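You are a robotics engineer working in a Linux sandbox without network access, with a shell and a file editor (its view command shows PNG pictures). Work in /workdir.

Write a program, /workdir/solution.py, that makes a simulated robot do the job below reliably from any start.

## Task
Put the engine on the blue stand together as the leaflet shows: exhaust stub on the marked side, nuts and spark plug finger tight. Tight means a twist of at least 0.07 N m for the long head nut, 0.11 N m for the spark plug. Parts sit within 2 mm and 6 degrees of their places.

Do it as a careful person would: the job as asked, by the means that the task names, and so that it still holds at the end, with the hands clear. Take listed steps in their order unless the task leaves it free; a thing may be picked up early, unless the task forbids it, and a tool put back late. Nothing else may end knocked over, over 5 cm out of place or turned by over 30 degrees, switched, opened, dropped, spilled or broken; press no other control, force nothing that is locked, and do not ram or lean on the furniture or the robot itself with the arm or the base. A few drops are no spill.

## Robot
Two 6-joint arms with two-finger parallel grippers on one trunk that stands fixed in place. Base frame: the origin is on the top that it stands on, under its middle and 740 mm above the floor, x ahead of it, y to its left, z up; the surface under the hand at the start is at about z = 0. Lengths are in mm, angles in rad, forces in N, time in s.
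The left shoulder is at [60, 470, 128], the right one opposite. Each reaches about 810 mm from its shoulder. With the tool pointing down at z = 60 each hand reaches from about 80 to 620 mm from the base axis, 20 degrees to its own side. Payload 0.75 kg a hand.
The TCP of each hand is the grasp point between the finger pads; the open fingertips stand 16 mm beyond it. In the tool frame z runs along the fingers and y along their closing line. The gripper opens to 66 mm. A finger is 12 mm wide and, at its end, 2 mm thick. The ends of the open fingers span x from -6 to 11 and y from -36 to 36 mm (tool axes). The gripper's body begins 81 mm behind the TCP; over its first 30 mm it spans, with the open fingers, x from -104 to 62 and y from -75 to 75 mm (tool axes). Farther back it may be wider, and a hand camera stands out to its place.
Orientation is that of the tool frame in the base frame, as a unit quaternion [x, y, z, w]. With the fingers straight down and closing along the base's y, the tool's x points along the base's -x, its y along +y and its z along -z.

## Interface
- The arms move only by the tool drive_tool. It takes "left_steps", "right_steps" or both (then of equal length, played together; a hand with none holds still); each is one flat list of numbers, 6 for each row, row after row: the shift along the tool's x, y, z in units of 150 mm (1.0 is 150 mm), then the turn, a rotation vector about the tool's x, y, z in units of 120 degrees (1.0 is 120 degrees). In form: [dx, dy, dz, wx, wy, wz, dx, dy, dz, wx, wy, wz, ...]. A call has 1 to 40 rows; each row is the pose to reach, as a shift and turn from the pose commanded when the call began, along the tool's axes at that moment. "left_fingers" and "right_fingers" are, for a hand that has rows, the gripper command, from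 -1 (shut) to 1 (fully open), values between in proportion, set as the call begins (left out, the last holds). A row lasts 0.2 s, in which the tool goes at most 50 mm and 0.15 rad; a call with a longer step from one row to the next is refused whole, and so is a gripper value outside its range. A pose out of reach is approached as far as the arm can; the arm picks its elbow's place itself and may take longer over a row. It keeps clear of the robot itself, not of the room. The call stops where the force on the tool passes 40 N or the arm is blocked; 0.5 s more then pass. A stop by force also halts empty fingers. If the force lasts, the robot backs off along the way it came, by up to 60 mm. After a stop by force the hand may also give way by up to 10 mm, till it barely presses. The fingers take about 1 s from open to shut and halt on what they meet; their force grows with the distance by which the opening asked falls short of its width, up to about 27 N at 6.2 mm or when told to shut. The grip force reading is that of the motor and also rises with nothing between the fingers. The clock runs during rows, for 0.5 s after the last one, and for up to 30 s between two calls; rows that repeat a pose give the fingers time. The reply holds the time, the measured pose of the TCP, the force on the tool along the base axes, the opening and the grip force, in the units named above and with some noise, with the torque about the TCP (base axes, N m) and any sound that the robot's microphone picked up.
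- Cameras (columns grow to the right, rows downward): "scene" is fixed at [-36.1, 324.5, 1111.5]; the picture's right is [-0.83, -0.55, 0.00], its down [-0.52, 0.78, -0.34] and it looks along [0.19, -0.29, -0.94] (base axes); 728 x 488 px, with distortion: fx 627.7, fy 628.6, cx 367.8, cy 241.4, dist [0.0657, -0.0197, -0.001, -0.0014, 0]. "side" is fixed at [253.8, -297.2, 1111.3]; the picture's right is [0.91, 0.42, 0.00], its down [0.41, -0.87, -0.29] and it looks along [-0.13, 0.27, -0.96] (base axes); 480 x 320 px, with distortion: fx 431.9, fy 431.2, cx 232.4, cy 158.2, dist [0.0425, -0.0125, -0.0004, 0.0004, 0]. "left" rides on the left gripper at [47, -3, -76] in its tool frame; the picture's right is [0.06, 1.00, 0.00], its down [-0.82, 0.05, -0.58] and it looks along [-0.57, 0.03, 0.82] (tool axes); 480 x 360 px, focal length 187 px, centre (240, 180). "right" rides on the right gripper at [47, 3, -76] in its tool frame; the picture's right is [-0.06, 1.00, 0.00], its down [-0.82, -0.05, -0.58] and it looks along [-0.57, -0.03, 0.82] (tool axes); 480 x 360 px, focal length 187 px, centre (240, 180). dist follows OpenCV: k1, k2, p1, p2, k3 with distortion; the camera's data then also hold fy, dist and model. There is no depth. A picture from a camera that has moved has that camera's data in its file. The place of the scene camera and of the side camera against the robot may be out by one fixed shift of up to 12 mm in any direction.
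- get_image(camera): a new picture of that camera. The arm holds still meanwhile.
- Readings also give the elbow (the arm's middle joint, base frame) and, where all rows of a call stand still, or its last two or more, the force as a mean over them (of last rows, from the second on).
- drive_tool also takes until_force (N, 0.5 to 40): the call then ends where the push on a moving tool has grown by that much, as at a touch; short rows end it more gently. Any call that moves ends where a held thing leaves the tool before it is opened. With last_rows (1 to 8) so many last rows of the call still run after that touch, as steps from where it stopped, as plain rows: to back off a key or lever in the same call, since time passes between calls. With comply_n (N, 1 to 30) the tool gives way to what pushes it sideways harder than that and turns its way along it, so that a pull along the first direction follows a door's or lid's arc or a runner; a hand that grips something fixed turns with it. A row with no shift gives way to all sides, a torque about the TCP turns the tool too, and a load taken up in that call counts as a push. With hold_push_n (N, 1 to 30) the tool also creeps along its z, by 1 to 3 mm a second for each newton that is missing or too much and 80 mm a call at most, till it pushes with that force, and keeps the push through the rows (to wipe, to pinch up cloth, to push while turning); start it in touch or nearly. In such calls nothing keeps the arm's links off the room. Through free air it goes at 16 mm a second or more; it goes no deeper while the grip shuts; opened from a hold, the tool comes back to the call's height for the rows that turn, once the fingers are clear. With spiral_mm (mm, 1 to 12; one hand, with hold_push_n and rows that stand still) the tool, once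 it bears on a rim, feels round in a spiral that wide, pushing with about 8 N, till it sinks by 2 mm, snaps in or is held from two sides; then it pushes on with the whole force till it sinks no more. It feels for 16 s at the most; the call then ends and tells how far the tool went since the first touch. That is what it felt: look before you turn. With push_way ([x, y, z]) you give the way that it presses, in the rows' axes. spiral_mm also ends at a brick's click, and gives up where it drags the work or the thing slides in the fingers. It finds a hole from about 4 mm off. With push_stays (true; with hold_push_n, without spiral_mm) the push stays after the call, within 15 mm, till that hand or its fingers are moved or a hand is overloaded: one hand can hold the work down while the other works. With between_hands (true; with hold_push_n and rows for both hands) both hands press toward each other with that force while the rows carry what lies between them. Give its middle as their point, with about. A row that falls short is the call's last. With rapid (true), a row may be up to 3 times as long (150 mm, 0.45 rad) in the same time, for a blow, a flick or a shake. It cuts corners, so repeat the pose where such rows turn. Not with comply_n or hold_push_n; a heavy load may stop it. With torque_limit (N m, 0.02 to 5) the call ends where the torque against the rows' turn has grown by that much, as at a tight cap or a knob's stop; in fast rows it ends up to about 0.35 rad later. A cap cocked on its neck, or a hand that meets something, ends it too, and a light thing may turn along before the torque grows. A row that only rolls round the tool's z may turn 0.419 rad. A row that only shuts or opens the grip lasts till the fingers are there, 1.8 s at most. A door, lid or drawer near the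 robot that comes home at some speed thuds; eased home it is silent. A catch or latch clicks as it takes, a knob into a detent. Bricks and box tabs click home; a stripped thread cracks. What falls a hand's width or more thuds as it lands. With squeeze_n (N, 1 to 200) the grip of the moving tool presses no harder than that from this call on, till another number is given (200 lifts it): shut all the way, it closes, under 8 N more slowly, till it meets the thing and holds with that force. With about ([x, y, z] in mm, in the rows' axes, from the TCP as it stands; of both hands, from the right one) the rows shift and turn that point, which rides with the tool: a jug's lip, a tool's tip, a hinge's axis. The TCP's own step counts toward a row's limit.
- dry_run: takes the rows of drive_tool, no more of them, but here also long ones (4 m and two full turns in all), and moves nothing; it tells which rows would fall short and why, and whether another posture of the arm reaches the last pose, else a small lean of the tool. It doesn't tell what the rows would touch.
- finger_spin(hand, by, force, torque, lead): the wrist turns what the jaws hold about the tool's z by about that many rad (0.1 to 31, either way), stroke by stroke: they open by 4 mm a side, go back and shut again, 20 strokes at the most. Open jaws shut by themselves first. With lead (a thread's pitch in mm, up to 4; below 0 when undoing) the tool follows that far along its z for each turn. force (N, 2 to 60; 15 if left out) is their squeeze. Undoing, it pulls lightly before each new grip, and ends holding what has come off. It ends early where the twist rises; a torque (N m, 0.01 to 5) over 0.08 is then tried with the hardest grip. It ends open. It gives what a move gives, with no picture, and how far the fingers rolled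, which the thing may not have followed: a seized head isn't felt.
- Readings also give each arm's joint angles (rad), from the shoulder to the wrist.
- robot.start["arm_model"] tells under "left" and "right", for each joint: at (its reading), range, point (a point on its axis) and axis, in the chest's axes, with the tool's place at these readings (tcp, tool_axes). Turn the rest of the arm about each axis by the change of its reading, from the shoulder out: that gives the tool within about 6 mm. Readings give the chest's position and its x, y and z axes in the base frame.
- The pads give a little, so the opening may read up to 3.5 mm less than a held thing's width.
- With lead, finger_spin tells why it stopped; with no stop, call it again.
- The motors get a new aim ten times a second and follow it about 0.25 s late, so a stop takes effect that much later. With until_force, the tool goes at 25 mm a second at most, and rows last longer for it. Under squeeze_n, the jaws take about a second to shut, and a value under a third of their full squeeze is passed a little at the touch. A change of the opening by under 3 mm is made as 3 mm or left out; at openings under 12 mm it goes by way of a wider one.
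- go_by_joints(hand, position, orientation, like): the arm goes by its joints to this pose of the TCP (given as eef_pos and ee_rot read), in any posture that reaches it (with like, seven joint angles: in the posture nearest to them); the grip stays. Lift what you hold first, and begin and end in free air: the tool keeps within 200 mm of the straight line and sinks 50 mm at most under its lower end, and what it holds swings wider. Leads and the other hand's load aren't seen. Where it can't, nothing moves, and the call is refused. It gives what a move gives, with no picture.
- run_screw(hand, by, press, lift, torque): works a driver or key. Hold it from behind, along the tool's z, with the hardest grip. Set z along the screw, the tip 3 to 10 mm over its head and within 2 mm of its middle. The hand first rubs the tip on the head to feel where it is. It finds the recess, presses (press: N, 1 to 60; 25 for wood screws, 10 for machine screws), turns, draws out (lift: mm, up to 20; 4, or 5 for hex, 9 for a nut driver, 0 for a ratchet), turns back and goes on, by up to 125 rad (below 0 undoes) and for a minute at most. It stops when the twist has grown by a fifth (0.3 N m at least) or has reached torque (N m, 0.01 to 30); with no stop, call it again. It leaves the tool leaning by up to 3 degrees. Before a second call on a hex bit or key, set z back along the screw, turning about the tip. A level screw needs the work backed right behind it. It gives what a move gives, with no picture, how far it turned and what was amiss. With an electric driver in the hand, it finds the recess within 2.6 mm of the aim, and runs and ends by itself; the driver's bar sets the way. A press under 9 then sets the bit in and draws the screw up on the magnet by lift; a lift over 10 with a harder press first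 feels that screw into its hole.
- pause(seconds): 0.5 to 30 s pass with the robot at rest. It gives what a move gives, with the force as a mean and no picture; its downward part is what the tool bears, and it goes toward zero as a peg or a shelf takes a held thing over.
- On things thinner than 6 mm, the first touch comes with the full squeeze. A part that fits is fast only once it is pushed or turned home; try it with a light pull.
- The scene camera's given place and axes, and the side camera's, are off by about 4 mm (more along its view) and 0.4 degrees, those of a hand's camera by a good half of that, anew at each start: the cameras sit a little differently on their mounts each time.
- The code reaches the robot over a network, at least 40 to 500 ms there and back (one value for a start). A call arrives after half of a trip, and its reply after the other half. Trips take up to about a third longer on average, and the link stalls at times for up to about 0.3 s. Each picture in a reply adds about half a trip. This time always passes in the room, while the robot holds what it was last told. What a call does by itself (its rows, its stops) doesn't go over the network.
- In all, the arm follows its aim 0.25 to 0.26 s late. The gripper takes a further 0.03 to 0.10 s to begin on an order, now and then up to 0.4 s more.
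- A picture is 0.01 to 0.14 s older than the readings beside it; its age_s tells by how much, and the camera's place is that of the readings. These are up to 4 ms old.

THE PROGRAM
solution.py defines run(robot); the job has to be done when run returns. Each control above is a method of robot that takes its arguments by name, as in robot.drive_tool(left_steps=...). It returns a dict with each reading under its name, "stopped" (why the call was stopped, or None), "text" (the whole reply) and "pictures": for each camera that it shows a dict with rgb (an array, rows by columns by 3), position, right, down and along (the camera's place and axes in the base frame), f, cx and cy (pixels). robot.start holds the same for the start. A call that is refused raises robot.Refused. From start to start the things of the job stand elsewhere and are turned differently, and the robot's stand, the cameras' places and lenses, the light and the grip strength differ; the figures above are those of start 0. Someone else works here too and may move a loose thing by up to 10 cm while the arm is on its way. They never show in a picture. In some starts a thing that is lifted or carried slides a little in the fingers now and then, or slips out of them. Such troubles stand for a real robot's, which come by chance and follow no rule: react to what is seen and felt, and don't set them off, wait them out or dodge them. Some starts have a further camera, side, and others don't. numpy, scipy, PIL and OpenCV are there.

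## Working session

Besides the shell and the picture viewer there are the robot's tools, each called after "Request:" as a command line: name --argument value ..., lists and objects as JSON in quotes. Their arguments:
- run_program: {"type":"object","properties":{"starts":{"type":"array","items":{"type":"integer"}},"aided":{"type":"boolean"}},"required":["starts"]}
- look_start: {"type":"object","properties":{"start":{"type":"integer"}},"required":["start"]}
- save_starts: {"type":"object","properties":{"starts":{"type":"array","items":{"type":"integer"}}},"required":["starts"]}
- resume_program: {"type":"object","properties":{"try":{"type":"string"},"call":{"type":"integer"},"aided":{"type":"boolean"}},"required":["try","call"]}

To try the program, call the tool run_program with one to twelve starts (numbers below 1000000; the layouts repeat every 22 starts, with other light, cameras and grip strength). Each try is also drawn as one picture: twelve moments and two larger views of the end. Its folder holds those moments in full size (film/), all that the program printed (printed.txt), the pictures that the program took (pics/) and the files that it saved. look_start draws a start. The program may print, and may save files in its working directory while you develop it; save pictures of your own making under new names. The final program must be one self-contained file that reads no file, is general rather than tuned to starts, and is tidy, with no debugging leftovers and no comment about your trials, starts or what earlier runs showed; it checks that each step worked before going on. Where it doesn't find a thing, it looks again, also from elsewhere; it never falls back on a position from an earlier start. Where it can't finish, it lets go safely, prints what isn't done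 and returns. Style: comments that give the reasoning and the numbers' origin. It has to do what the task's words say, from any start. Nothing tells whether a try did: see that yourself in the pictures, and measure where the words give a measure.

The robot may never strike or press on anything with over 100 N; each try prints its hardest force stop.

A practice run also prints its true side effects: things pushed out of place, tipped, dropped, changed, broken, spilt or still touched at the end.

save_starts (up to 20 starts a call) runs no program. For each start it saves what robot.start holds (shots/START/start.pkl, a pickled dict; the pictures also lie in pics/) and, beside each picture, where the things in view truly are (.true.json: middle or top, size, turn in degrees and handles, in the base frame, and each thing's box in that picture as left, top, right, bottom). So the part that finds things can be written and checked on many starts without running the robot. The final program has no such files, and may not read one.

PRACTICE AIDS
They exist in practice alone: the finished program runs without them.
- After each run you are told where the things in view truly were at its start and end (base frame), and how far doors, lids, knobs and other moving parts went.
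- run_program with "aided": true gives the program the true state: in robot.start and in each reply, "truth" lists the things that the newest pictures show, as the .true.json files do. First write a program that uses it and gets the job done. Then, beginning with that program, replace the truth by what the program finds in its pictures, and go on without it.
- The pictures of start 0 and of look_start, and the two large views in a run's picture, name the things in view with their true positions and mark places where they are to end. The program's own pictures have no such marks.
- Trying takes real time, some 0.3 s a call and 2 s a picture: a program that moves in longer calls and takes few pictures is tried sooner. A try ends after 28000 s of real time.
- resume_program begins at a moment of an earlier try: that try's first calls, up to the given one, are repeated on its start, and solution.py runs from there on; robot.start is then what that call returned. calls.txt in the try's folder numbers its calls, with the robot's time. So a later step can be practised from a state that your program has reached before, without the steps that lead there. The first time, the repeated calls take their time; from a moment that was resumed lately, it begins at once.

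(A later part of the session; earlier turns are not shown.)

```bash
cd /workdir; cat src/40_arm.py src/50_world.py
```

```text
# ------------------------------------------------------------------ the arms
# Link sizes and joint ranges are those of robot.start["arm_model"].

SIDES = {'left': -1, 'right': 1}
DOWN = turn('y', 180)
UPPER_ARM, FOREARM, HAND = math.hypot(60, 300), 300., 200.
ELBOW_BEND = math.degrees(math.atan2(60, 300))
# The robot won't swing an arm past 76.3 degrees toward its mast. The other limits leave room for the
# lead against friction and keep off the stretched elbow and the straight wrist.
LOWEST = np.array([-60, -95, 22, -170, 10, -173])
HIGHEST = np.array([75.6, 66, 174, 170, 124.5, 173])


def links(side, q):
    """Elbow and tool frames at the joint angles q."""
    s = SIDES[side]
    elbow = shift(60, -470 * s, 128) @ turn('z', s * q[0]) @ turn('y', q[1]) @ shift(60, 0, 300) @ turn('y', q[2] - 90)
    wrist = elbow @ shift(FOREARM) @ turn('x', s * q[3]) @ turn('y', q[4]) @ turn('x', s * q[5])
    return elbow, wrist @ shift(HAND) @ turn('y', 90)


def joints(side, T):
    """The joint angles for a tool pose, elbow up; out of reach they give a stretched elbow."""
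    s = SIDES[side]
    w = T[:3, 3] - HAND * T[:3, 2] - (60, -470 * s, 128)
    bend = math.acos(np.clip((w @ w - UPPER_ARM ** 2 - FOREARM ** 2) / (2 * UPPER_ARM * FOREARM), -1, 1))
    rise = math.atan2(math.hypot(w[0], w[1]), w[2]) - math.atan2(FOREARM * math.sin(bend), UPPER_ARM + FOREARM * math.cos(bend))
    swing, rise, bend = np.degrees([math.atan2(w[1], w[0]), rise, bend])
    M = (turn('z', swing) @ turn('y', rise + bend - 90)).T[:3, :3] @ (T @ turn('y', -90))[:3, :3]
    wrist = np.degrees([s * math.atan2(M[1, 0], -M[2, 0]), math.acos(np.clip(M[0, 0], -1, 1)), s * math.atan2(M[0, 1], M[0, 2])])
    return np.r_[s * swing, rise - ELBOW_BEND, bend + ELBOW_BEND, wrist]


def slack(q):
    """Degrees to the nearest limit."""
    return float(min((q - LOWEST).min(), (HIGHEST - q).min()))


def paced(side, path, mm=34., degrees=5.7):
    """A path of joint angles cut into rows of even length, without its start."""
    path = np.vstack([np.linspace(a, b, 2 + int(abs(b - a).max() / 3), endpoint=False) for a, b in zip(path, path[1:])] + [path[-1]])
    tools = [links(side, q)[1] for q in path]
    rows = np.cumsum([0] + [max(np.divide(gap(a, b), (mm, degrees))) + 1e-9 for a, b in zip(tools, tools[1:])])
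    marks = np.linspace(0, rows[-1], 1 + math.ceil(rows[-1]))[1:]
    return np.stack([np.interp(marks, rows, joint) for joint in path.T], 1)


def burden(q):
    """Shoulder and elbow sag and rub in step with the levers of what they carry; 1 at middle reach."""
    upper, fore = np.radians([q[1], q[1] + q[2]])
    reach = 60 * math.cos(upper) + 300 * math.sin(upper) + FOREARM * math.sin(fore)
    return np.array([1, max(.4, (reach + 40) / 370), max(.5, math.sin(fore)), 1, 1, 1])


def jacobian(side, q):
    """The tool's twist in the base frame for one degree of each joint."""
    back = inv(links(side, q)[1])
    return np.stack([untwist(links(side, q + step)[1] @ back) / 1e-3 for step in np.eye(6) * 1e-3], 1)


class Arm:
    """One arm as its motors know it.

    A joint comes to rest at its aim, plus a sag, less its friction in the way
    that it last moved. The rows count from the robot's own aim, which it never
    tells and which a stop changes. A Kalman filter learns all three from each
    move through free air.
    """

    # In degrees, from stepping the joints to and fro: the mean sag, how far it varies with the posture,
    # and how the joints scatter from call to call.
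    SAG = np.array([0, .95, .6, 0, 0, 0])
    SAG_SPREAD = np.array([.15, .25, .25, .15, .2, .2])
    SCATTER = np.array([.1, .12, .16, .15, .17, .17])

    def __init__(self, robot, side):
        self.robot, self.side = robot, side
        self.read(robot.start)
        self.sag, self.friction = self.SAG, np.array([.3, .5, .42, .12, .1, .25])
        self.doubt = np.diag(np.r_[self.SAG_SPREAD, [.1] * 6, [0] * 6] ** 2)
        self.halt(.3)

    def read(self, reply):
        def get(name):
            return reply[self.side + '_' + name]
        self.reply, self.stopped = reply, reply['stopped'] or 'out of reach' in reply['text'] and 'out of reach'
        tool = pose(get('eef_pos'), Rotation.from_quat(get('ee_rot')).as_matrix())
        self.q, self.width, self.force = joints(self.side, tool), get('grip_width'), np.array(get('contact_force'))
        self.twist = float(tool[:3, 2] @ get('torque'))

    def aim_for(self, q):
        return q - burden(q) * (self.sag - self.friction * self.way)

    def halt(self, degrees=.8):
        """A stop moves the robot's own aim to about where the arm is."""
        self.way, self.odd = np.zeros(6), False
        self.aim = self.aim_for(self.q)
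        self.doubt[12:] = self.doubt[:, 12:] = 0
        self.distrust(degrees)

    def distrust(self, degrees):
        ways = jacobian(self.side, self.q) * degrees
        self.doubt[12:, 12:] += ways @ ways.T

    def send(self, aims, **options):
        """Drive through the aims, 20 rows a call so that no turn nears half a circle."""
        aims = np.vstack([paced(self.side, step, 45, 8) for step in zip([self.aim, *aims], aims)])
        for k in range(0, len(aims), 20):
            back = inv(links(self.side, self.aim)[1])
            rows = [untwist(back @ links(self.side, a)[1]) / spread(150, 120) for a in aims[k:k + 20]]
            self.read(self.robot.drive_tool(**{self.side + '_steps': np.ravel(rows).tolist()}, **options))
            self.aim = aims[k:k + 20][-1]
            if self.stopped:
                self.halt()
                return False
        return True

    def drive(self, rows, dwell=1, free=True, **options):
        """Follow rows of joint readings; free says that nothing is expected to hold the arm back."""
        start, passed, aims = self.q, self.q, []
        for row in rows:
            # A joint changes its way once it has to go back by more than the readings' grain.
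            moves = abs(row - passed) > .05
            self.way = np.where(moves, np.sign(row - passed), self.way)
            passed = np.where(moves, row, passed)
            aims.append(self.aim_for(row))
        done = self.send(np.array(aims + aims[-1:] * dwell), **options)
        if done and free:
            self.learn(rows[-1], abs(rows[-1] - start).max())
        return done

    def learn(self, goal, travel):
        keep = math.exp(-.02 - travel / 100)
        self.sag = self.SAG + keep * (self.sag - self.SAG)
        self.doubt[:6] *= keep
        self.doubt[:, :6] *= keep
        self.doubt[:12, :12] += np.diag(np.r_[(1 - keep ** 2) * self.SAG_SPREAD ** 2, [min(.04, .002 * travel) ** 2] * 6])
        load, miss = burden(goal), self.q - self.aim - burden(goal) * (self.sag - self.friction * self.way)
        H = np.hstack([np.diag(load), np.diag(-load * self.way), np.linalg.inv(jacobian(self.side, self.aim))])
        # Near the stretched elbow, half a millimetre of reach is a large turn of three joints.
        stretch = np.array([0, .06, .12, 0, .06, 0]) / math.sin(math.radians(goal[2] - ELBOW_BEND) / 2)
        noise = np.diag(self.SCATTER ** 2 + stretch ** 2 + (self.way == 0) * (load * self.friction) ** 2)
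        if miss @ np.linalg.solve(H @ self.doubt @ H.T + noise, miss) > 40:
            # Once, on a short way, the hand may have met something; else the robot's aim lies elsewhere.
            if travel < 15 and not self.odd:
                self.odd = True
                return
            self.distrust(abs(miss).max() / 2)
        gain = self.doubt @ H.T @ np.linalg.inv(H @ self.doubt @ H.T + noise)
        step, self.doubt, self.odd = gain @ miss, self.doubt - gain @ H @ self.doubt, False
        self.doubt = (self.doubt + self.doubt.T) / 2
        self.sag, self.friction = self.sag + step[:6], np.clip(self.friction + step[6:12], 0, 1.2)
        self.aim = self.aim + H[:, 12:] @ step[12:]

    def gripping(self):
        return self.reply[self.side + '_grasp_force'] > 5

    def fingers(self, width, relax=False):
        """The command runs from -1 (shut) to 1 (66 mm).

        With relax, the joints drop their lead against friction, which would make them creep when shaken.
        """
        if relax:
            self.way = np.zeros(6)
        self.send([self.aim_for(self.q) if relax else self.aim], **{self.side + '_fingers': float(np.clip(width / 33 - 1, -1, 1))})

    def roll(self, degrees, pace=23., **options):
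        """Turn the tool about its own z with the last joint alone, which may go 24 degrees a row."""
        steps = np.linspace(0, degrees, 1 + math.ceil(abs(degrees) / pace))[1:]
        rows = [(0, 0, 0, 0, 0, step / 120) for step in [*steps, degrees]]
        before, sign = self.q[5], SIDES[self.side]
        self.read(self.robot.drive_tool(**{self.side + '_steps': np.ravel(rows).tolist()}, **options))
        self.way[5], self.aim = np.sign(degrees) * sign, self.aim + np.eye(6)[5] * degrees * sign
        if self.stopped:
            self.halt()
        return (self.q[5] - before) * sign


# ------------------------------------------------------------------ what is where

# The hand cameras in the tool frame: the mean of their given places over many pictures.
MOUNTS = {'left': twist([47.2, -2.8, -75.85, -.4896, -.4626, 1.4591]),
          'right': twist([47.2, 2.8, -75.85, -.4684, -.4975, 1.5748])}
# How far the joints stray from reading + offset (degrees): what a fit of many hand pictures leaves over.
PLAY = np.array([.06, .08, .08, .15, .15, .15])


def kind(name):
    return name.rstrip(' 0123456789')


class World:
    """One Kalman filter over all that is uncertain, fed with pictures.

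    The readings miss the hand by several degrees, but by nearly constant
    offsets of the joints. So the filter holds these offsets, a small play that
    changes as the arm moves, the cameras' mounts, and the pose of each thing
    on what carries it: the bench, another thing or a hand.
    """

    def __init__(self, arms):
        self.arms = arms
        self.parent, self.value, self.slot = {}, {}, {}
        self.cov = np.zeros((0, 0))
        self.last_q = {side: arm.q for side, arm in arms.items()}
        for side in arms:
            self.put(side + ' offset', None, np.zeros(6), [.6, .6, .6, 2.6, 2.6, 2.6])
            self.put(side + ' play', None, np.zeros(6), PLAY)
            self.put(side + ' camera', side, MOUNTS[side], spread((1.2, 1.2, 4), .25))

    def put(self, name, parent, value, sigma):
        """Start an estimate anew."""
        if name not in self.slot:
            self.slot[name] = slice(len(self.cov), len(self.cov) + 6)
            self.cov = np.pad(self.cov, (0, 6))
        self.parent[name], self.value[name] = parent, value
        self.cov[self.slot[name]] = self.cov[:, self.slot[name]] = 0
        self.loosen(name, sigma)

    def loosen(self, name, sigma):
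        ways = sigma if np.ndim(sigma) == 2 else np.diag(sigma)
        self.cov[self.slot[name], self.slot[name]] += ways @ ways.T

    def hand_over(self, name, parent, sigma):
        self.put(name, parent, inv(self.where(parent)) @ self.where(name), sigma)

    def forget(self, name):
        self.parent[name] = None

    def follow(self):
        """The play is renewed within about 15 degrees of a joint's travel."""
        for side, arm in self.arms.items():
            keep, s = math.exp(-.02 - abs(arm.q - self.last_q[side]).max() / 15), self.slot[side + ' play']
            self.value[side + ' play'] = self.value[side + ' play'] * keep
            self.cov[s] *= keep
            self.cov[:, s] *= keep
            self.loosen(side + ' play', PLAY * math.sqrt(1 - keep ** 2))
            self.last_q[side] = arm.q

    def error(self, side):
        return self.value[side + ' offset'] + self.value[side + ' play']

    def where(self, name):
        if name == 'bench':
            return np.eye(4)
        if name in SIDES:
            return links(name, self.arms[name].q + self.error(name))[1]
        return self.where(self.parent[name]) @ self.value[name]

    def reading_for(self, side, T):
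        """What the joints read when the tool truly is at T."""
        return joints(side, T) - self.error(side)

    def chain(self, name):
        if name in SIDES:
            return [name + ' offset', name + ' play']
        return [] if name == 'bench' else [name] + self.chain(self.parent[name])

    def known(self, name):
        return name == 'bench' or name in SIDES or bool(name) and self.known(self.parent.get(name))

    def things(self):
        return [name for name in self.parent if kind(name) in SHAPES and self.known(name)]

    def carried_by(self, name):
        return [n for n, parent in self.parent.items() if parent == name and kind(n) in SHAPES]

    def shape(self, name, others=()):
        """The shape of a thing or gripper in its own frame, joined with some that it carries."""
        own = gripper_shape(self.arms[name].width) if name in SIDES else SHAPES[kind(name)]
        whole = Shape(brass=own.brass).join(own)
        for other in others:
            whole.join(SHAPES[kind(other)], self.value[other])
        return whole

    def covers(self, camera, skip):
        """The solids that may hide something, in the camera's frame."""
        back = inv(self.where(camera))
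        solids = robot_shape().placed(back)
        for name in set(self.things() + list(SIDES)) - set(skip):
            solids += self.shape(name).placed(back @ self.where(name))
        return solids

    def landmarks(self):
        """What is fixed or fitted, and large enough to tell where a hand is."""
        return ['crankcase'] + [name for name in ('cylinder', 'head') if self.parent.get(name) == 'crankcase']

    def level(self, x, y, under):
        """The highest top at a spot that lies under the given height."""
        heights = np.arange(0, under, .5)
        points = np.c_[0 * heights + x, 0 * heights + y, heights, 0 * heights + 1]
        inside = np.any([(planes @ points.T).max(0) <= 0 for planes in self.covers('bench', SIDES)], 0)
        return heights[inside].max(initial=0)

    def nudge(self, name, step):
        old = self.value[name]
        self.value[name] = old + step if old.ndim == 1 else old @ twist(step)
        return old

    def expect(self, camera, name):
        """A thing's pose in a camera, and its derivative by the filter's state."""
        T = inv(self.where(camera)) @ self.where(name)
        H = np.zeros((6, len(self.cov)))
        for key in set(self.chain(camera)) ^ set(self.chain(name)):
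            for k, step in enumerate(np.eye(6) * 1e-5):
                old = self.nudge(key, step)
                H[:, self.slot[key].start + k] = untwist(inv(T) @ inv(self.where(camera)) @ self.where(name)) / 1e-5
                self.value[key] = old
        return T, H

    def see(self, view, camera, name, others=(), least=.4, jump=None):
        """Look for a thing (as one with others) where it should be, and take in what shows.

        Gives the share of its edges that were found; under least, nothing is taken in.
        jump is the spread of a larger move that the thing may have made.
        """
        shape, covers = self.shape(name, others), self.covers(camera, [name, *others])
        prior, H = self.expect(camera, name)

        def fit():
            # The last term stands for the errors of the shape itself, which more pictures don't remove.
            cov = H @ self.cov @ H.T + np.diag(spread(.1, .1) ** 2)
            return (*view.find(shape, prior, cov, covers), cov)

        T, share, info, cov = fit()
        if jump is not None and share < .55:
            before = self.cov.copy()
            self.loosen(name, jump)
            # Mere freedom gains up to 0.1 on other things' edges; a true jump gains 0.2 or more.
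            if (wide := fit())[1] > max(least + .05, share + .15):
                T, share, info, cov = wide
            else:
                self.cov = before
        if share >= least:
            gain = self.cov @ H.T @ np.linalg.inv(cov)
            step = gain @ untwist(inv(prior) @ T)
            for key, s in self.slot.items():
                self.nudge(key, step[s])
            self.cov -= gain @ (cov - np.linalg.inv(info)) @ gain.T
            self.cov = (self.cov + self.cov.T) / 2
        return share


# The bench stands in a corner of the room, and the robot may stand at its very end: keep 10 mm off the
# nearest that the walls can then be.
RIGHT_WALL, BACK_WALL = -578., 570.


class Room:
    """The room for one arm to move in, as the world is believed to be now."""

    def __init__(self, world, side, width, skip=(), laden=True):
        self.world, self.side = world, side
        self.hand = camera_shape().join(gripper_shape(width))
        held = world.carried_by(side)
        for name in held if laden else ():
            self.hand.join(SHAPES[kind(name)], world.value[name])
        self.hand_solids = stacked(self.hand.solids)
        scene = Shape().join(robot_shape())
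        for name in set(world.things() + list(SIDES)) - {side, *held, *skip}:
            scene.join(world.shape(name), world.where(name))
        self.solids, self.skin = stacked(scene.solids), scene.skin

    def around(self, T):
        """Clearance of the gripper, and what it holds, at the true tool pose T."""
        middle = apply(T, (0, 0, -80))
        solids = self.solids[(self.solids @ np.r_[middle, 1]).max(1) < 200]
        near = self.skin[np.linalg.norm(self.skin - middle, axis=1) < 200]
        own = apply(T, self.hand.skin)
        walls = min(own[:, 2].min(), own[:, 1].min() - RIGHT_WALL, BACK_WALL - own[:, 0].max())
        return min(walls, distance(own, solids), distance(apply(inv(T), near), self.hand_solids))

    def at(self, q):
        """Clearance of the hand, the forearm (30 mm from its axis) and the upper arm's knee at joint readings q."""
        q = q + self.world.error(self.side)
        elbow, tool = links(self.side, q)
        forearm = apply(elbow, np.linspace((0, 0, 0), (FOREARM, 0, 0), 10))
        knee = apply(elbow @ turn('y', 90 - q[2]), (-60, 0, 0))
        # The knee is 70 mm wide and stands out by 15 mm. A third of the usual margins will do for it.
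        corner = knee[1] - 35 * abs(math.cos(math.radians(q[0]))) - 15 * abs(math.sin(math.radians(q[0])))
        return min(self.around(tool), distance(forearm, self.solids) - 30, 3 * (corner - RIGHT_WALL))

    def route(self, a, b, margin=22.):
        """Rows from a to b that keep the margin (near the ends, what can be had there), or None.

        Straight lines in joint angles never pass a limit. Detours lift the arm at shoulder or elbow.
        """
        ends = [(links(self.side, q)[1], self.at(q)) for q in (a, b)]

        def clear(path):
            for q in paced(self.side, path, 14, 5):
                T = links(self.side, q)[1]
                if self.at(q) < min([margin] + [.6 * room - .5 + .1 * gap(T, end)[0] for end, room in ends]):
                    return False
            return True

        def lifted(q, mm):
            up = joints(self.side, shift(0, 0, mm) @ links(self.side, q)[1])
            return np.clip(up if slack(up) > 0 else q - np.array([0, mm / 8, 0, 0, 0, 0]), LOWEST, HIGHEST)

        chance = np.random.default_rng(0)
        paths = [[a, b]] + [[a, lifted(a, i), lifted(b, j), b] for i in (0, 40, 100, 180, 280) for j in (0, 40, 100, 180, 280)]
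        for _ in range(150):
            up, down = lifted(a, chance.uniform(0, 150)), lifted(b, chance.uniform(0, 150))
            between = (up + down) / 2 + chance.normal((-10, -10, -10, 0, 0, 0), (15, 15, 15, 15, 15, 40))
            paths.append([a, up, np.clip(between, LOWEST, HIGHEST), down, b])
        paths.sort(key=lambda path: np.abs(np.diff(path, axis=0) * (2, 2, 2, 1, 1, 1)).max(1).sum())
        return next((paced(self.side, path) for path in paths if clear(path)), None)
```

```bash
cd /workdir; cat dev/hooks.py dev/full.py dev/build.py dev/log.sh dev/ed.py; ls runs | tail -30
```

```text
# ---- development hooks
import pickle, resource, os, time, traceback, zlib
np.set_printoptions(suppress=True, linewidth=220, precision=2)
T0 = time.time()
CAP = 5400
_print = print
LOG = []
def print(*a, **k):
    if not LOG:
        LOG.append(open('log.txt', 'a'))
    _print(*a, file=LOG[0], flush=True)
    if a and str(a[0]).startswith(('Could', 'Not done', 'The engine', 'Traceback', 'calls')):
        _print('#%d' % TAP[0].calls, *a)


class Tap:
    def __init__(s, robot, calls=0):
        s._r, s.start, s.Refused, s.calls, s.t, s.log = robot, robot.start, robot.Refused, calls, 0, []

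    def __getattr__(s, name):
        f = getattr(s._r, name)
        def g(**kw):
            if time.time() - T0 > CAP:
                raise KeyboardInterrupt
            r = f(**kw)
            s.calls += 1
            s.t = r.get('time_s', s.t)
            s.log.append((s.calls, name, kw, {k: v for k, v in r.items() if k != 'pictures'}))
            if r.get('stopped') or any(w in r['text'] for w in ('sound', 'reach', 'hear', 'thud', 'click', 'crack')):
                print('   #%d %s:' % (s.calls, name), {k: v for k, v in kw.items() if 'steps' not in k}, r.get('stopped'), '|', ' '.join(l for l in r['text'].split('\n') if not l.startswith(('left_', 'right_', 'chest', 'stopped', 'time_s')) and 'joints allow' not in l)[:400])
            return r
        return g


def state(job_or_world):
    w = getattr(job_or_world, 'world', job_or_world)
    return dict(parent=dict(w.parent), value={k: v.copy() for k, v in w.value.items()}, slot=dict(w.slot), cov=w.cov.copy(), last_q=dict(w.last_q),
                arms={s: {k: (v.copy() if hasattr(v, 'copy') else v) for k, v in vars(a).items() if k not in ('robot', 'reply')} for s, a in w.arms.items()})


def restore(w, st):
    for k in ('parent', 'value', 'slot', 'cov', 'last_q'):
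        setattr(w, k, st[k])
    for s, a in w.arms.items():
        old = dict(st['arms'][s])
        if old['doubt'].shape != (18, 18):
            old = {k: old[k] for k in ('q', 'aim', 'way', 'width', 'sag', 'friction')}
        vars(a).update(old)


TAP = [None]
LOOKS = []
def flush_looks():
    with open('looks.pkl', 'ab') as f:
        while LOOKS:
            f.write(pickle.dumps(LOOKS.pop(0)))

_see = World.see
def see(self, view, camera, name, others=(), **kw):
    before = inv(self.where(camera)) @ self.where(name)
    if not LOOKS or getattr(view, 'rec', None) is not LOOKS[-1]:
        flush_looks()
        st = state(self); st['cov'] = st['cov'].astype(np.float32)
        view.call = getattr(view, 'call', TAP[0].calls)
        view.rec = dict(call=view.call, sum=int(view.rgb.sum()), camera=camera, before=st, focal=view.focal, centre=view.centre, dist=view.dist, seen=[])
        LOOKS.append(view.rec)
    share = _see(self, view, camera, name, others, **kw)
    after = inv(self.where(camera)) @ self.where(name)
    view.rec['seen'].append((name, list(others), share))
    view.rec['after'] = {k: v.copy() for k, v in self.value.items()}, dict(self.parent)
    if name not in SIDES or share < .6:
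        d = untwist(inv(before) @ after) / spread(1, 1)
        print('   #%d see %s %s%s %.2f moved %s' % (TAP[0].calls, camera[0], name, '+' * bool(others), share, d))
    return share
World.see = see

_drive = Arm.drive
def drive(self, rows, *a, **kw):
    q0 = self.q
    r = _drive(self, rows, *a, **kw)
    A, B, C = (links(self.side, q)[1] for q in (q0, rows[-1], self.q))
    print('   #%d t%.0f %s n%d by %s miss %s dq %s F %s' % (TAP[0].calls, TAP[0].t, self.side[0], len(rows), B[:3, 3] - A[:3, 3], C[:3, 3] - B[:3, 3], self.q - rows[-1], self.force))
    return r
Arm.drive = drive

_fingers = Arm.fingers
def fingers(self, width, *a, **kw):
    A = links(self.side, self.q)[1]
    r = _fingers(self, width, *a, **kw)
    print('   #%d t%.0f %s fingers %.1f -> %.1f force %.1f moved %s' % (TAP[0].calls, TAP[0].t, self.side[0], width, self.width, self.reply[self.side + '_grasp_force'], links(self.side, self.q)[1][:3, 3] - A[:3, 3]))
    return r
Arm.fingers = fingers


SEATS = [seat for step in STEPS for seat in step]


def mark(job, label):
    print('== mark', label, 'call', TAP[0].calls, 't', TAP[0].t, 'real %.0f cpu %.0f' % (time.time() - T0, time.process_time()), time.strftime('%H:%M:%S'), flush=True)
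    own = dict(calibrated=job.calibrated, fitted={SEATS.index(s): n for s, n in job.fitted.items()}, tight=[SEATS.index(s) for s in job.tight], shares=job.scout.shares, fixed=job.scout.fixed,
               lost=job.lost, old={n: dataclasses.astuple(h) for n, h in job.homes.items()})
    st = state(job); st['cov'] = st['cov'].astype(np.float64)
    pickle.dump(dict(state=st, calls=TAP[0].calls, own=own, homes={s: h.home for s, h in job.hands.items()},
                     pictures={s: TAP[0].start['pictures'][s] for s in SIDES}), open('mark_%04d.pkl' % TAP[0].calls, 'wb'))
    pickle.dump(TAP[0].log, open('calls.pkl', 'wb'))


def resumed(robot, blob):
    import base64
    m = pickle.loads(zlib.decompress(base64.b64decode(blob)))
    TAP[0].calls = m['calls']
    robot.start = dict(m['base'], pictures=m['pictures'])
    job = Job(robot)
    restore(job.world, m['state'])
    own = m['own']
    job.calibrated, job.fitted, job.tight = own['calibrated'], {SEATS[k]: n for k, n in own['fitted'].items()}, {SEATS[k] for k in own['tight']}
    job.scout.shares, job.scout.fixed = own['shares'], own['fixed']
    w = job.world
    job.lost = own.get('lost') or {n: w.where('crankcase')[:2, 3] + 1 for n, p in w.parent.items() if p is None and kind(n) in GRIPS}
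    job.homes = {n: Seat(*h) for n, h in own.get('old', {}).items()}
    for k, (part, T) in enumerate(ON_BOARD):
        job.homes.setdefault(f'{part} {k}', Seat(part, 'board', T, 30 + 7.5 * (part == 'plug'), 5 + 7.5 * (part == 'plug'), 0))
    for s, h in job.hands.items():
        h.home = m['homes'][s]
    return job


def marked(name):
    f = getattr(Job, name)
    def g(self, what):
        mark(self, '%s %s' % (name, '%s %d' % (what.kind, SEATS.index(what)) if isinstance(what, Seat) else getattr(what, 'side', what)))
        return f(self, what)
    setattr(Job, name, g)
for _name in ('fit', 'screw', 'calibrate', 'find'):
    marked(_name)


def wrapped(main):
    def run(robot):
        TAP[0] = Tap(robot)
        try:
            main(TAP[0])
        except BaseException:
            print(traceback.format_exc())
        print('calls', TAP[0].calls, 'robot s', TAP[0].t, 'real s %.0f' % (time.time() - T0), 'cpu %.0f' % time.process_time(), 'rss', resource.getrusage(0).ru_maxrss // 1024)
        flush_looks()
        pickle.dump(TAP[0].log, open('calls.pkl', 'wb'))
    return run
_run = run
_stock = Job.take_stock
def take_stock(self, trouble):
    print('== trouble', repr(trouble), 'call', TAP[0].calls, ''.join(traceback.format_tb(trouble.__traceback__)[-3:]))
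    for c in ['scene'] + [s for s, h in self.hands.items() if h.away()]:
        TAP[0].get_image(camera=c)
    return _stock(self, trouble)
Job.take_stock = take_stock
if 'BLOB' in globals():
    _Job = Job
    def main(robot):
        global Job
        job = resumed(robot, BLOB)
        job.scout.survey = lambda: None
        Job = lambda robot: job
        _run(robot)
    run = wrapped(main)
else:
    run = wrapped(_run)
"""build.py [final | exp.py [mark.pkl]]"""
import sys,glob,pickle,zlib,base64
src=''.join(open(f).read() for f in sorted(glob.glob('/workdir/src/*.py')))
if sys.argv[1]!='final':
    src+=open('/workdir/dev/hooks.py').read()
    if len(sys.argv)>2:
        m=pickle.load(open(sys.argv[2],'rb')); b=pickle.load(open('/workdir/shots/0/start.pkl','rb')); b.pop('pictures'); m['base']=b
        src+='\nBLOB=%r\n'%base64.b64encode(zlib.compress(pickle.dumps(m))).decode()
        print('resume at call',m['calls'])
    src+='\n'+open(sys.argv[1]).read()
open('/workdir/solution.py','w').write(src)
compile(src,'solution.py','exec')
#!/bin/bash
# log.sh RUN/START from to : log lines between two calls, without landmark looks (ALL=1 keeps them)
r=${1%/*}; s=${1#*/}; f=$(printf "/workdir/runs/%03d_start%s/log.txt" $((10#$r)) $s); [ -f $f ] || f=${f/log.txt/printed.txt}
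awk -v a=$2 -v b=$3 '{ if (match($0,/^ +#[0-9]+/)) { n=substr($0,RSTART,RLENGTH); gsub(/[ #]/,"",n); c=n+0 } if (c>=a && c<=b) print }' $f | { [ -n "$ALL" ] && cat || grep -v "see . \(crankcase\|cylinder 0.00\|head 0.[5-9]\|board+ 0.[5-9]\|rest+* 0.[5-9]\|leaflet\)"; } | grep -v '^ *\(File\|~\|\^\|raise\|return\|action\)' | sed 's/  */ /g; s/\[ /[/g; s/ \]/]/g; s/; the commanded pose is now the measured one//' | { [ -n "$DQ" ] && cat || sed 's/ dq \[[^]]*\]//'; } | cut -c1-${W:-150}
def sub(f,a,b,n=1):
    f='/workdir/'+f
    s=open(f).read(); assert s.count(a)>=1,(f,a); assert n!=1 or s.count(a)==1,(f,a,s.count(a)); open(f,'w').write(s.replace(a,b))
026_start6
026_start7
026_start8
026_start9
027_start10
027_start13
027_start15
027_start16
027_start17
027_start18
027_start20
027_start21
027_start28
027_start34
027_start41
027_start45
028_start15
029_start15
030_start110
030_start111
030_start112
030_start115
030_start117
030_start119
030_start122
030_start124
030_start125
030_start126
030_start129
030_start130
```

```bash
cd /workdir; cat src/30_view.py; sed -n 1,226p src/25_parts.py | grep -n "leaflet" ; cat dev/z1.py; ls shots
```

```text
# ------------------------------------------------------------------ pictures

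def sample(image, uv):
    uv = uv.astype(np.float32)
    return cv2.remap(image, uv[..., 0], uv[..., 1], cv2.INTER_LINEAR, borderMode=cv2.BORDER_REPLICATE)


class View:
    """One picture, and the fitting of shapes to its edges."""

    def __init__(self, picture):
        self.rgb = picture['rgb']
        self.focal = np.array([picture['f'], picture.get('fy', picture['f'])], float)
        self.centre = np.array([picture['cx'], picture['cy']], float) - .5
        self.dist = np.array(picture.get('dist', np.zeros(5)), float)
        axes = np.array([picture[k] for k in ('right', 'down', 'along')], float).T
        self.place = pose(picture['position'], Rotation.from_matrix(axes).as_matrix())
        # Dividing by the picture's mean level makes the edge thresholds hold in any light.
        self.image = cv2.GaussianBlur(self.rgb.astype(np.float32), (0, 0), .6)
        self.image *= 100 / max(30., float(np.mean(self.image)))
        self.size = np.array(self.rgb.shape[1::-1])

    def hues(self):
        """The logarithms of red over green and of green over blue, which shade doesn't change."""
        level = np.log(cv2.GaussianBlur(self.rgb.astype(np.float32), (0, 0), .8) + 8)
        return level[..., 0] - level[..., 1], level[..., 1] - level[..., 2]

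    def brass(self):
        """1 on brass and right beside it, 0 elsewhere. This measure reads 0.45 on nuts and dowels, 0.13 on the wood."""
        red, yellow = self.hues
        return cv2.dilate(np.clip((yellow - .5 * abs(red) - .13) / .11, 0, 1), np.ones((5, 5)))

    def project(self, points):
        xy = points[:, :2] / np.maximum(points[:, 2:], 1.)
        if self.dist.any():
            k1, k2, p1, p2, k3 = self.dist
            x, y = xy.T
            r2 = np.minimum(x * x + y * y, 1.5)
            k = 1 + r2 * (k1 + r2 * (k2 + r2 * k3))
            xy = np.c_[x * k + 2 * p1 * x * y + p2 * (r2 + 2 * x * x),
                       y * k + p1 * (r2 + 2 * y * y) + 2 * p2 * x * y]
        return xy * self.focal + self.centre

    def sight(self, shape, T, covers=(), border=3):
        """The edge points of a shape at T (camera frame) that should show."""
        e = shape.edges
        P = e[:, :3].copy()
        rods = e[:, 6] != 0
        axis, r = e[rods, 3:6], e[rods, 6:7]
        aside = np.cross(axis, inv(T)[:3, 3] - P[rods])
        far = np.linalg.norm(aside, axis=1, keepdims=True)
        cos = np.minimum(abs(r) / far, 1.)
        P[rods] += (abs(r) * cos * np.cross(aside, axis) + r * np.sqrt(1 - cos ** 2) * aside) / far
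        X = apply(T, P)
        uv = self.project(X)
        along = self.project(X + .05 * e[:, 3:6] @ T[:3, :3].T) - uv
        # An edge that runs toward the camera has no direction in the picture.
        length = np.linalg.norm(along, axis=1)
        true_length = length * X[:, 2] / (.05 * self.focal[0])
        keep = (X[:, 2] > 15) & (uv > border).all(1) & (uv < self.size - 1 - border).all(1) & (true_length > .15)
        # Covers are taken a little too large, but what lies right on one still shows.
        nearer = X[keep] * (1 - 2 / X[keep, 2:])
        keep[keep] = ~hidden(X[keep], shape.placed(T)) & ~hidden(nearer, covers, -.7)
        normal = np.c_[along[keep, 1], -along[keep, 0]] / length[keep, None]
        return P[keep], uv[keep], normal, e[keep, 7], e[keep, 8] * np.minimum(1., true_length[keep])

    def _strength(self, uv, normal, sign, offsets):
        """How sharply the colour changes across each edge, at offsets along its normal."""
        line = uv[:, None] + normal[:, None] * np.r_[offsets[0] - .5, offsets, offsets[-1] + .5][None, :, None]
        side = (normal[:, ::-1] * [-1, 1])[:, None]
        profile = sum(sample(self.image, line + k * side) for k in (-1, 0, 1)) / 3
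        step = profile[:, 2:] - profile[:, :-2]
        grey = step.mean(2)
        colour = np.linalg.norm(step - grey[..., None], axis=2)
        grey = np.where(grey * sign[:, None] < 0, 0, grey)
        return np.sqrt(grey ** 2 + 2 * colour ** 2)

    def match(self, uv, normal, sign, reach, brass):
        """Offset of the likeliest edge from each point, and how much it is worth (0 to 1)."""
        offsets = np.arange(-math.ceil(2 * reach) - 1, math.ceil(2 * reach) + 2) / 2
        g = self._strength(uv, normal, sign, offsets)
        mid = g[:, 1:-1]
        peak = (mid >= g[:, :-2]) & (mid > g[:, 2:])
        if brass:
            peak = peak * sample(self.brass, uv[:, None] + normal[:, None] * offsets[None, 1:-1, None])
        merit = peak * mid / (mid + 12) * np.exp(-(offsets[1:-1] / reach) ** 2)
        k, i = merit.argmax(1) + 1, np.arange(len(g))
        a, b, c = g[i, k - 1], g[i, k], g[i, k + 1]
        offset = offsets[k] + .25 * np.clip((a - c) / np.minimum(a - 2 * b + c, -1e-6), -1, 1)
        return offset, peak[i, k - 1] * b ** 2 / (b ** 2 + 25)

    def refine(self, shape, T, prior, root, covers=(), reaches=(3, 3, 2, 2, 1.5, 1.5)):
        """Fit T to the edges, held near prior.

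        root @ untwist(inv(prior) @ T) is the departure in standard deviations.
        Gives the pose, the share of edge points that were found, and the
        information matrix of a twist in the shape's frame.
        """
        share, info = 0., root.T @ root
        for reach in reaches:
            P, uv, normal, sign, weight = self.sight(shape, T, covers)
            if len(P) < 8:
                return T, 0., info
            offset, worth = self.match(uv, normal, sign, reach, shape.brass)
            J = np.stack([((self.project(apply(T @ twist(d), P)) - uv) * normal).sum(1) / 1e-4
                          for d in np.eye(6) * 1e-4], 1)
            away, step = root @ untwist(inv(prior) @ T), np.zeros(6)
            for _ in range(4):
                miss = offset - J @ step
                # 1 px for each point: neighbours err alike, so they don't average down fully.
                w = weight * worth / (1 + (miss / (.3 * reach)) ** 2) ** 2
                info = J.T @ (w[:, None] * J) + root.T @ root
                step = np.linalg.solve(info, J.T @ (w * offset) - root.T @ away)
            T = T @ twist(step)
            share = float((weight * worth * np.exp(-(miss / .8) ** 2)).sum() / weight.sum())
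        return T, share, info

    def slopes(self):
        """For 16 directions, a map (0 to 1) of edges that get brighter that way; then 8 for either way."""
        gx, gy = (cv2.Sobel(self.image, cv2.CV_32F, *d, scale=.125) for d in ((1, 0), (0, 1)))
        mx, my = gx.mean(2), gy.mean(2)
        cx, cy = gx - mx[..., None], gy - my[..., None]
        total = mx ** 2 + my ** 2 + 2 * (cx ** 2 + cy ** 2).sum(2) + 1e-6
        maps = []
        for a in np.arange(16) * math.pi / 8:
            c, s = math.cos(a), math.sin(a)
            part = np.maximum(mx * c + my * s, 0) ** 2 + 2 * ((cx * c + cy * s) ** 2).sum(2)
            maps.append((part / total) ** 3 * part / (part + 40))
        maps += [np.maximum(maps[k], maps[k + 8]) for k in range(8)]
        # Taking off the local mean keeps busy places from matching everything.
        return [cv2.GaussianBlur(m, (0, 0), .8) - .7 * cv2.GaussianBlur(m, (0, 0), 5) for m in maps]

    def search(self, shape, T, reach, covers=(), most=350):
        """Slide the shape's outline up to reach px over the picture: best score and slide."""
        P, uv, normal, sign, weight = self.sight(shape, T, covers, border=-reach // 2)
        if len(P) < 8:
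            return -1., np.zeros(2)
        pick = np.linspace(0, len(P) - 1, min(most, len(P))).astype(int)
        angle = np.round(np.arctan2(normal[:, 1], normal[:, 0]) * 8 / math.pi).astype(int)
        layer = np.where(sign == 0, 16 + angle % 8, (angle + 8 * (sign < 0)) % 16)
        n = 2 * reach + 1
        total = np.zeros((n, n), np.float32)
        for i in pick:
            u, v = np.round(uv[i]).astype(int) - reach
            window = np.s_[max(v, 0):max(v + n, 0), max(u, 0):max(u + n, 0)]
            patch = self.slopes[layer[i]][window] * (self.brass[window] if shape.brass else 1)
            total[max(-v, 0):max(-v, 0) + patch.shape[0], max(-u, 0):max(-u, 0) + patch.shape[1]] += weight[i] * patch
        v, u = np.unravel_index(total.argmax(), total.shape)
        return float(total[v, u] / weight[pick].sum()), np.array([u - reach, v - reach])

    def find(self, shape, prior, cov, covers):
        """As refine(), but first searching as far as cov lets the shape stray in the picture."""
        root = np.linalg.cholesky(np.linalg.inv(cov)).T
        P, uv = self.sight(shape, prior, covers, border=-30)[:2]
        if len(P) < 8:
            return prior, 0., root.T @ root
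        ways = np.linalg.inv(root)
        moves = np.stack([self.project(apply(prior @ twist(way * 1e-3), P)) - uv for way in ways.T], 2) / 1e-3
        stray = math.sqrt((moves ** 2).sum() / len(P) / 2)
        starts = [prior]
        if stray > 1.2:
            # search() covers slides; the three strongest other changes of the outline are tried in steps of 2 px.
            slide = np.linalg.pinv(moves.mean(0))
            warps = (moves - moves.mean(0)) @ (np.eye(6) - slide @ moves.mean(0))
            _, sizes, axes = np.linalg.svd(warps.reshape(-1, 6) / math.sqrt(len(P)), full_matrices=False)
            counts = np.minimum((4, 2, 1), np.round(2.2 * sizes[:3] / 2)).astype(int)
            tries = []
            for amounts in itertools.product(*(np.arange(-n, n + 1) * 2.2 / (n + .5) for n in counts)):
                step = amounts @ axes[:3]
                score, by = self.search(shape, prior @ twist(ways @ step), int(min(60, 3 + 3 * stray)), covers)
                tries.append((score, step + slide @ by))
            for _, step in sorted(tries, key=lambda t: -t[0])[:4]:
                for _ in range(2):
                    step = step + slide @ self.search(shape, prior @ twist(ways @ step), 5, covers)[1]
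                starts.append(prior @ twist(ways @ step))
        reaches = (4, 3, 3, 2, 2, 1.5, 1.5) if stray > 1.2 else (3, 2, 2, 1.5, 1.5)
        fits = [self.refine(shape, T, prior, root, covers, reaches) for T in starts]
        # A fit that lies many standard deviations off has to be that much clearer to count.
        fits = [(T, share - .003 * np.sum((root @ untwist(inv(prior) @ T)) ** 2), info) for T, share, info in fits]
        return max(fits, key=lambda fit: fit[1])

    def on_level(self, place, uv, z):
        """Where the ray through a pixel meets the level z, for the camera at place."""
        ray = place[:3, :3] @ np.r_[(uv - self.centre) / self.focal, 1]
        return place[:3, 3] + ray * (z - place[2, 3]) / min(ray[2], -1e-3)

    def sweep(self, place, shape, z, yaws, area, covers):
        """The likeliest poses, best first, of a shape that stands on the level z within area (x, y ranges)."""
        back, middle = inv(place), shape.edges[:, :3].mean(0)
        sparse = Shape(brass=shape.brass).join(shape)
        sparse.edges = shape.edges[::1 + len(shape.edges) // 260]
        radius = np.linalg.norm(shape.edges[:, :2] - middle[:2], axis=1).mean()

        def slid(T, reach, covers=()):
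            score, by = self.search(sparse, back @ T, reach, covers)
            uv = self.project(apply(back @ T, [middle]))[0]
            return score, pose(self.on_level(place, uv + by, z + middle[2]) - self.on_level(place, uv, z + middle[2])) @ T

        tries = []
        for uv in itertools.product(*(range(0, n + 30, 60) for n in self.size)):
            spot = self.on_level(place, np.array(uv), z + middle[2])
            if all(lo - 50 < v < hi + 50 for v, (lo, hi) in zip(spot, area)):
                # Neighbouring turns differ by about 4 px at the outline.
                step = np.clip(math.degrees(4 * apply(back, spot)[2] / self.focal[0] / radius), 3, 15)
                for yaw in np.arange(*yaws, step):
                    tries.append((*slid(upright(*spot[:2], z, yaw) @ shift(*-middle[:2]), 32), step))
        found = []
        for _, T, step in sorted(tries, key=lambda t: -t[0])[:14]:
            turns = [T @ shift(*middle) @ turn('z', step * k / 4) @ shift(*-middle) for k in range(-2, 3)]
            T = back @ max((slid(t, 6) for t in turns), key=lambda t: t[0])[1]
            # The whole shape counts, so that a scrap of it in view can't pass for a find.
            T, share, _ = self.refine(shape, T, T, np.diag(1 / spread((10, 10, 3), (.3, .3, 5))), covers)
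            seen = len(self.sight(shape, T, covers)[0]) / max(1, len(self.sight(shape, T, border=-10000)[0]))
            found.append((share * min(1., .3 + seen), place @ T))
        return sorted(found, key=lambda f: -f[0])
8:DOWEL_STUDS = [(-24, 24), (24, -24)]      # the two with a counterbore (leaflet, step 2)
168:def leaflet_shape():
216:SHAPES = {'crankcase': crankcase_shape(), 'board': board_shape(), 'rest': rest_shape(), 'leaflet': leaflet_shape(),
from dbg import *
import io,contextlib
globals().update(load())
ims=[]; ENG={}
for k in range(22):
    class R: start=pickle.load(open('/workdir/shots/%d/start.pkl'%k,'rb'))
    with contextlib.redirect_stdout(io.StringIO()):
        job=Job(R); job.scout.survey()
    W=job.world; E=W.where('crankcase'); p=apply(E,(0,0,-25)); best={}
    ENG[k]=dict(parent=W.parent,value=W.value,slot=W.slot,cov=W.cov,shares=job.scout.shares)
    for c,pic in R.start['pictures'].items():
        v=View(pic); P=W.where(c+' camera'); d=P[:3,3]-p; X=apply(inv(P),[p]); uv=v.project(X)[0]
        if X[0,2]>0 and (uv>10).all() and (uv<v.size-10).all():
            for s in(-1,1):
                sc=s*(d@E[:3,0])/np.linalg.norm(d)
                if s not in best or sc>best[s][0]: best[s]=(sc,c,v,uv,X[0,2])
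    sc,c,v,uv,z=best[-1]; h=90*v.focal[0]/z
    ims.append(overlay(v,[],box=(uv[0]-h,uv[1]-h,uv[0]+h,uv[1]+h),size=240,label='%d %s %.2f yaw%.0f'%(k,c,sc,heading(E))))
pickle.dump(ENG,open('/tmp/surveys.pkl','wb'))
montage(ims,8)
0
1
10
11
12
13
14
15
16
17
18
19
2
20
21
22
23
3
4
5
6
7
8
9
```

```bash
cd /workdir; grep -h "spot leaflet" runs/030_*/log.txt | head -40; cat dev/show.py | head -60
```

```text
   spot leaflet left camera 0.72 [521. 234.   0.] -83
   spot leaflet left camera 0.76 [464. 267.   1.] -105
   spot leaflet left camera 0.65 [436. 290.  -0.] -91
   spot leaflet left camera 0.8 [460. 274.  -0.] -87
   spot leaflet left camera 0.76 [436. 247.   1.] -86
   spot leaflet left camera 0.73 [435. 266.   0.] -91
   spot leaflet left camera 0.74 [496. 233.   0.] -85
   spot leaflet scene camera 0.81 [532. 221.   0.] -94
   spot leaflet left camera 0.66 [505. 160.   0.] -87
   spot leaflet left camera 0.82 [490. 321.  -2.] -82
   spot leaflet left camera 0.6 [477. 161.   0.] -90
   spot leaflet right camera 0.07 [ 345. -156.    0.] -77
   spot leaflet scene camera 0.55 [457. 130.  -0.] -92
   spot leaflet side camera 0.55 [ 7. 31. -1.] -90
   spot leaflet scene camera 0.72 [-168.   65.    0.] 90
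   spot leaflet scene camera 0.72 [-89. 537.   0.] 107
   spot leaflet scene camera 0.68 [-87. 543.   0.] 107
   spot leaflet scene camera 0.67 [-168.  195.   -0.] 90
   spot leaflet scene camera 0.59 [-71. 558.  -0.] 102
   spot leaflet side camera 0.75 [  332. -1029.     0.] 81
   spot leaflet side camera 0.73 [  357. -1061.    -0.] 84
   spot leaflet side camera 0.66 [  373. -1133.     0.] 76
   spot leaflet side camera 0.62 [-25. 426.  -0.] 88
   spot leaflet left camera 0.74 [408. 311.  -0.] -82
   spot leaflet left camera 0.72 [412. 315.   1.] -97
"""show.py run call call ... : overlays of the looks"""
from dbg import *
globals().update(load())
def world_of(rec,after=True):
    class R: start=pickle.load(open('/workdir/shots/0/start.pkl','rb'))
    W=World({s:Arm(R,s) for s in SIDES}); st=rec['before']
    for k in('parent','value','slot','last_q'): setattr(W,k,dict(st[k]))
    W.cov=st['cov'].astype(float)
    for s,a in W.arms.items(): vars(a).update(st['arms'][s])
    if after: W.value,W.parent=map(dict,rec['after'])
    return W
def view_of(rec):
    return View(dict(rgb=cv2.imdecode(rec['png'],1) if 'png' in rec else rgb_of(rec),f=rec['focal'][0],fy=rec['focal'][1],cx=rec['centre'][0]+.5,cy=rec['centre'][1]+.5,dist=rec['dist'],position=[0,0,0],right=[1,0,0],down=[0,1,0],along=[0,0,1]))
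def rgb_of(rec):
    cam=rec['camera'].split()[0]
    fs=sorted(glob.glob('%s/pics/*_%s.png'%(rec['dir'],cam)),key=lambda f:int(os.path.basename(f).split('_')[0]))
    for f in sorted(fs,key=lambda f:abs(int(os.path.basename(f).split('_')[0])-rec['call'])):
        if f not in SUMS: SUMS[f]=int(cv2.imread(f).sum())
        if SUMS[f]==rec['sum']: return cv2.imread(f)[:,:,::-1].copy()
    return np.full((360,480,3),100,np.uint8)
SUMS={}
def looks(run):
    d=glob.glob("/workdir/runs/%03d_*%s"%(int(str(run).split("/")[0]),"start"+run.split("/")[1] if "/" in str(run) else ""))[0]; f=open(d+'/looks.pkl','rb'); out=[]
    while True:
        try: r=pickle.load(f)
        except EOFError: return out
        if isinstance(r,list): return r
        r['dir']=d; out.append(r)
if __name__=='__main__':
    L=looks(sys.argv[1]); ims=[]; box=eval(os.environ.get('BOX','(140,40,340,240)')); size=int(os.environ.get('SZ',480)); raw=os.environ.get('RAW')
    for rec in L:
        if len(sys.argv)==2 or str(rec['call']) in sys.argv[2:]:
            W=world_of(rec); v=view_of(rec); c=rec['camera']
            items=[(W.shape(n,o),inv(W.where(c))@W.where(n),W.covers(c,[n]+o)) for n,o,s in rec['seen'] if W.parent.get(n,1)]
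            lab='%d '%rec['call']+' '.join('%s %.2f'%(n[:5],s) for n,o,s in rec['seen'][1:])
            if raw!='only': ims.append(overlay(v,items,box=box,size=size,label=lab))
            if raw: ims.append(overlay(v,[],box=box,size=size,label=lab))
    montage(ims,min(len(ims),1920//size))
```

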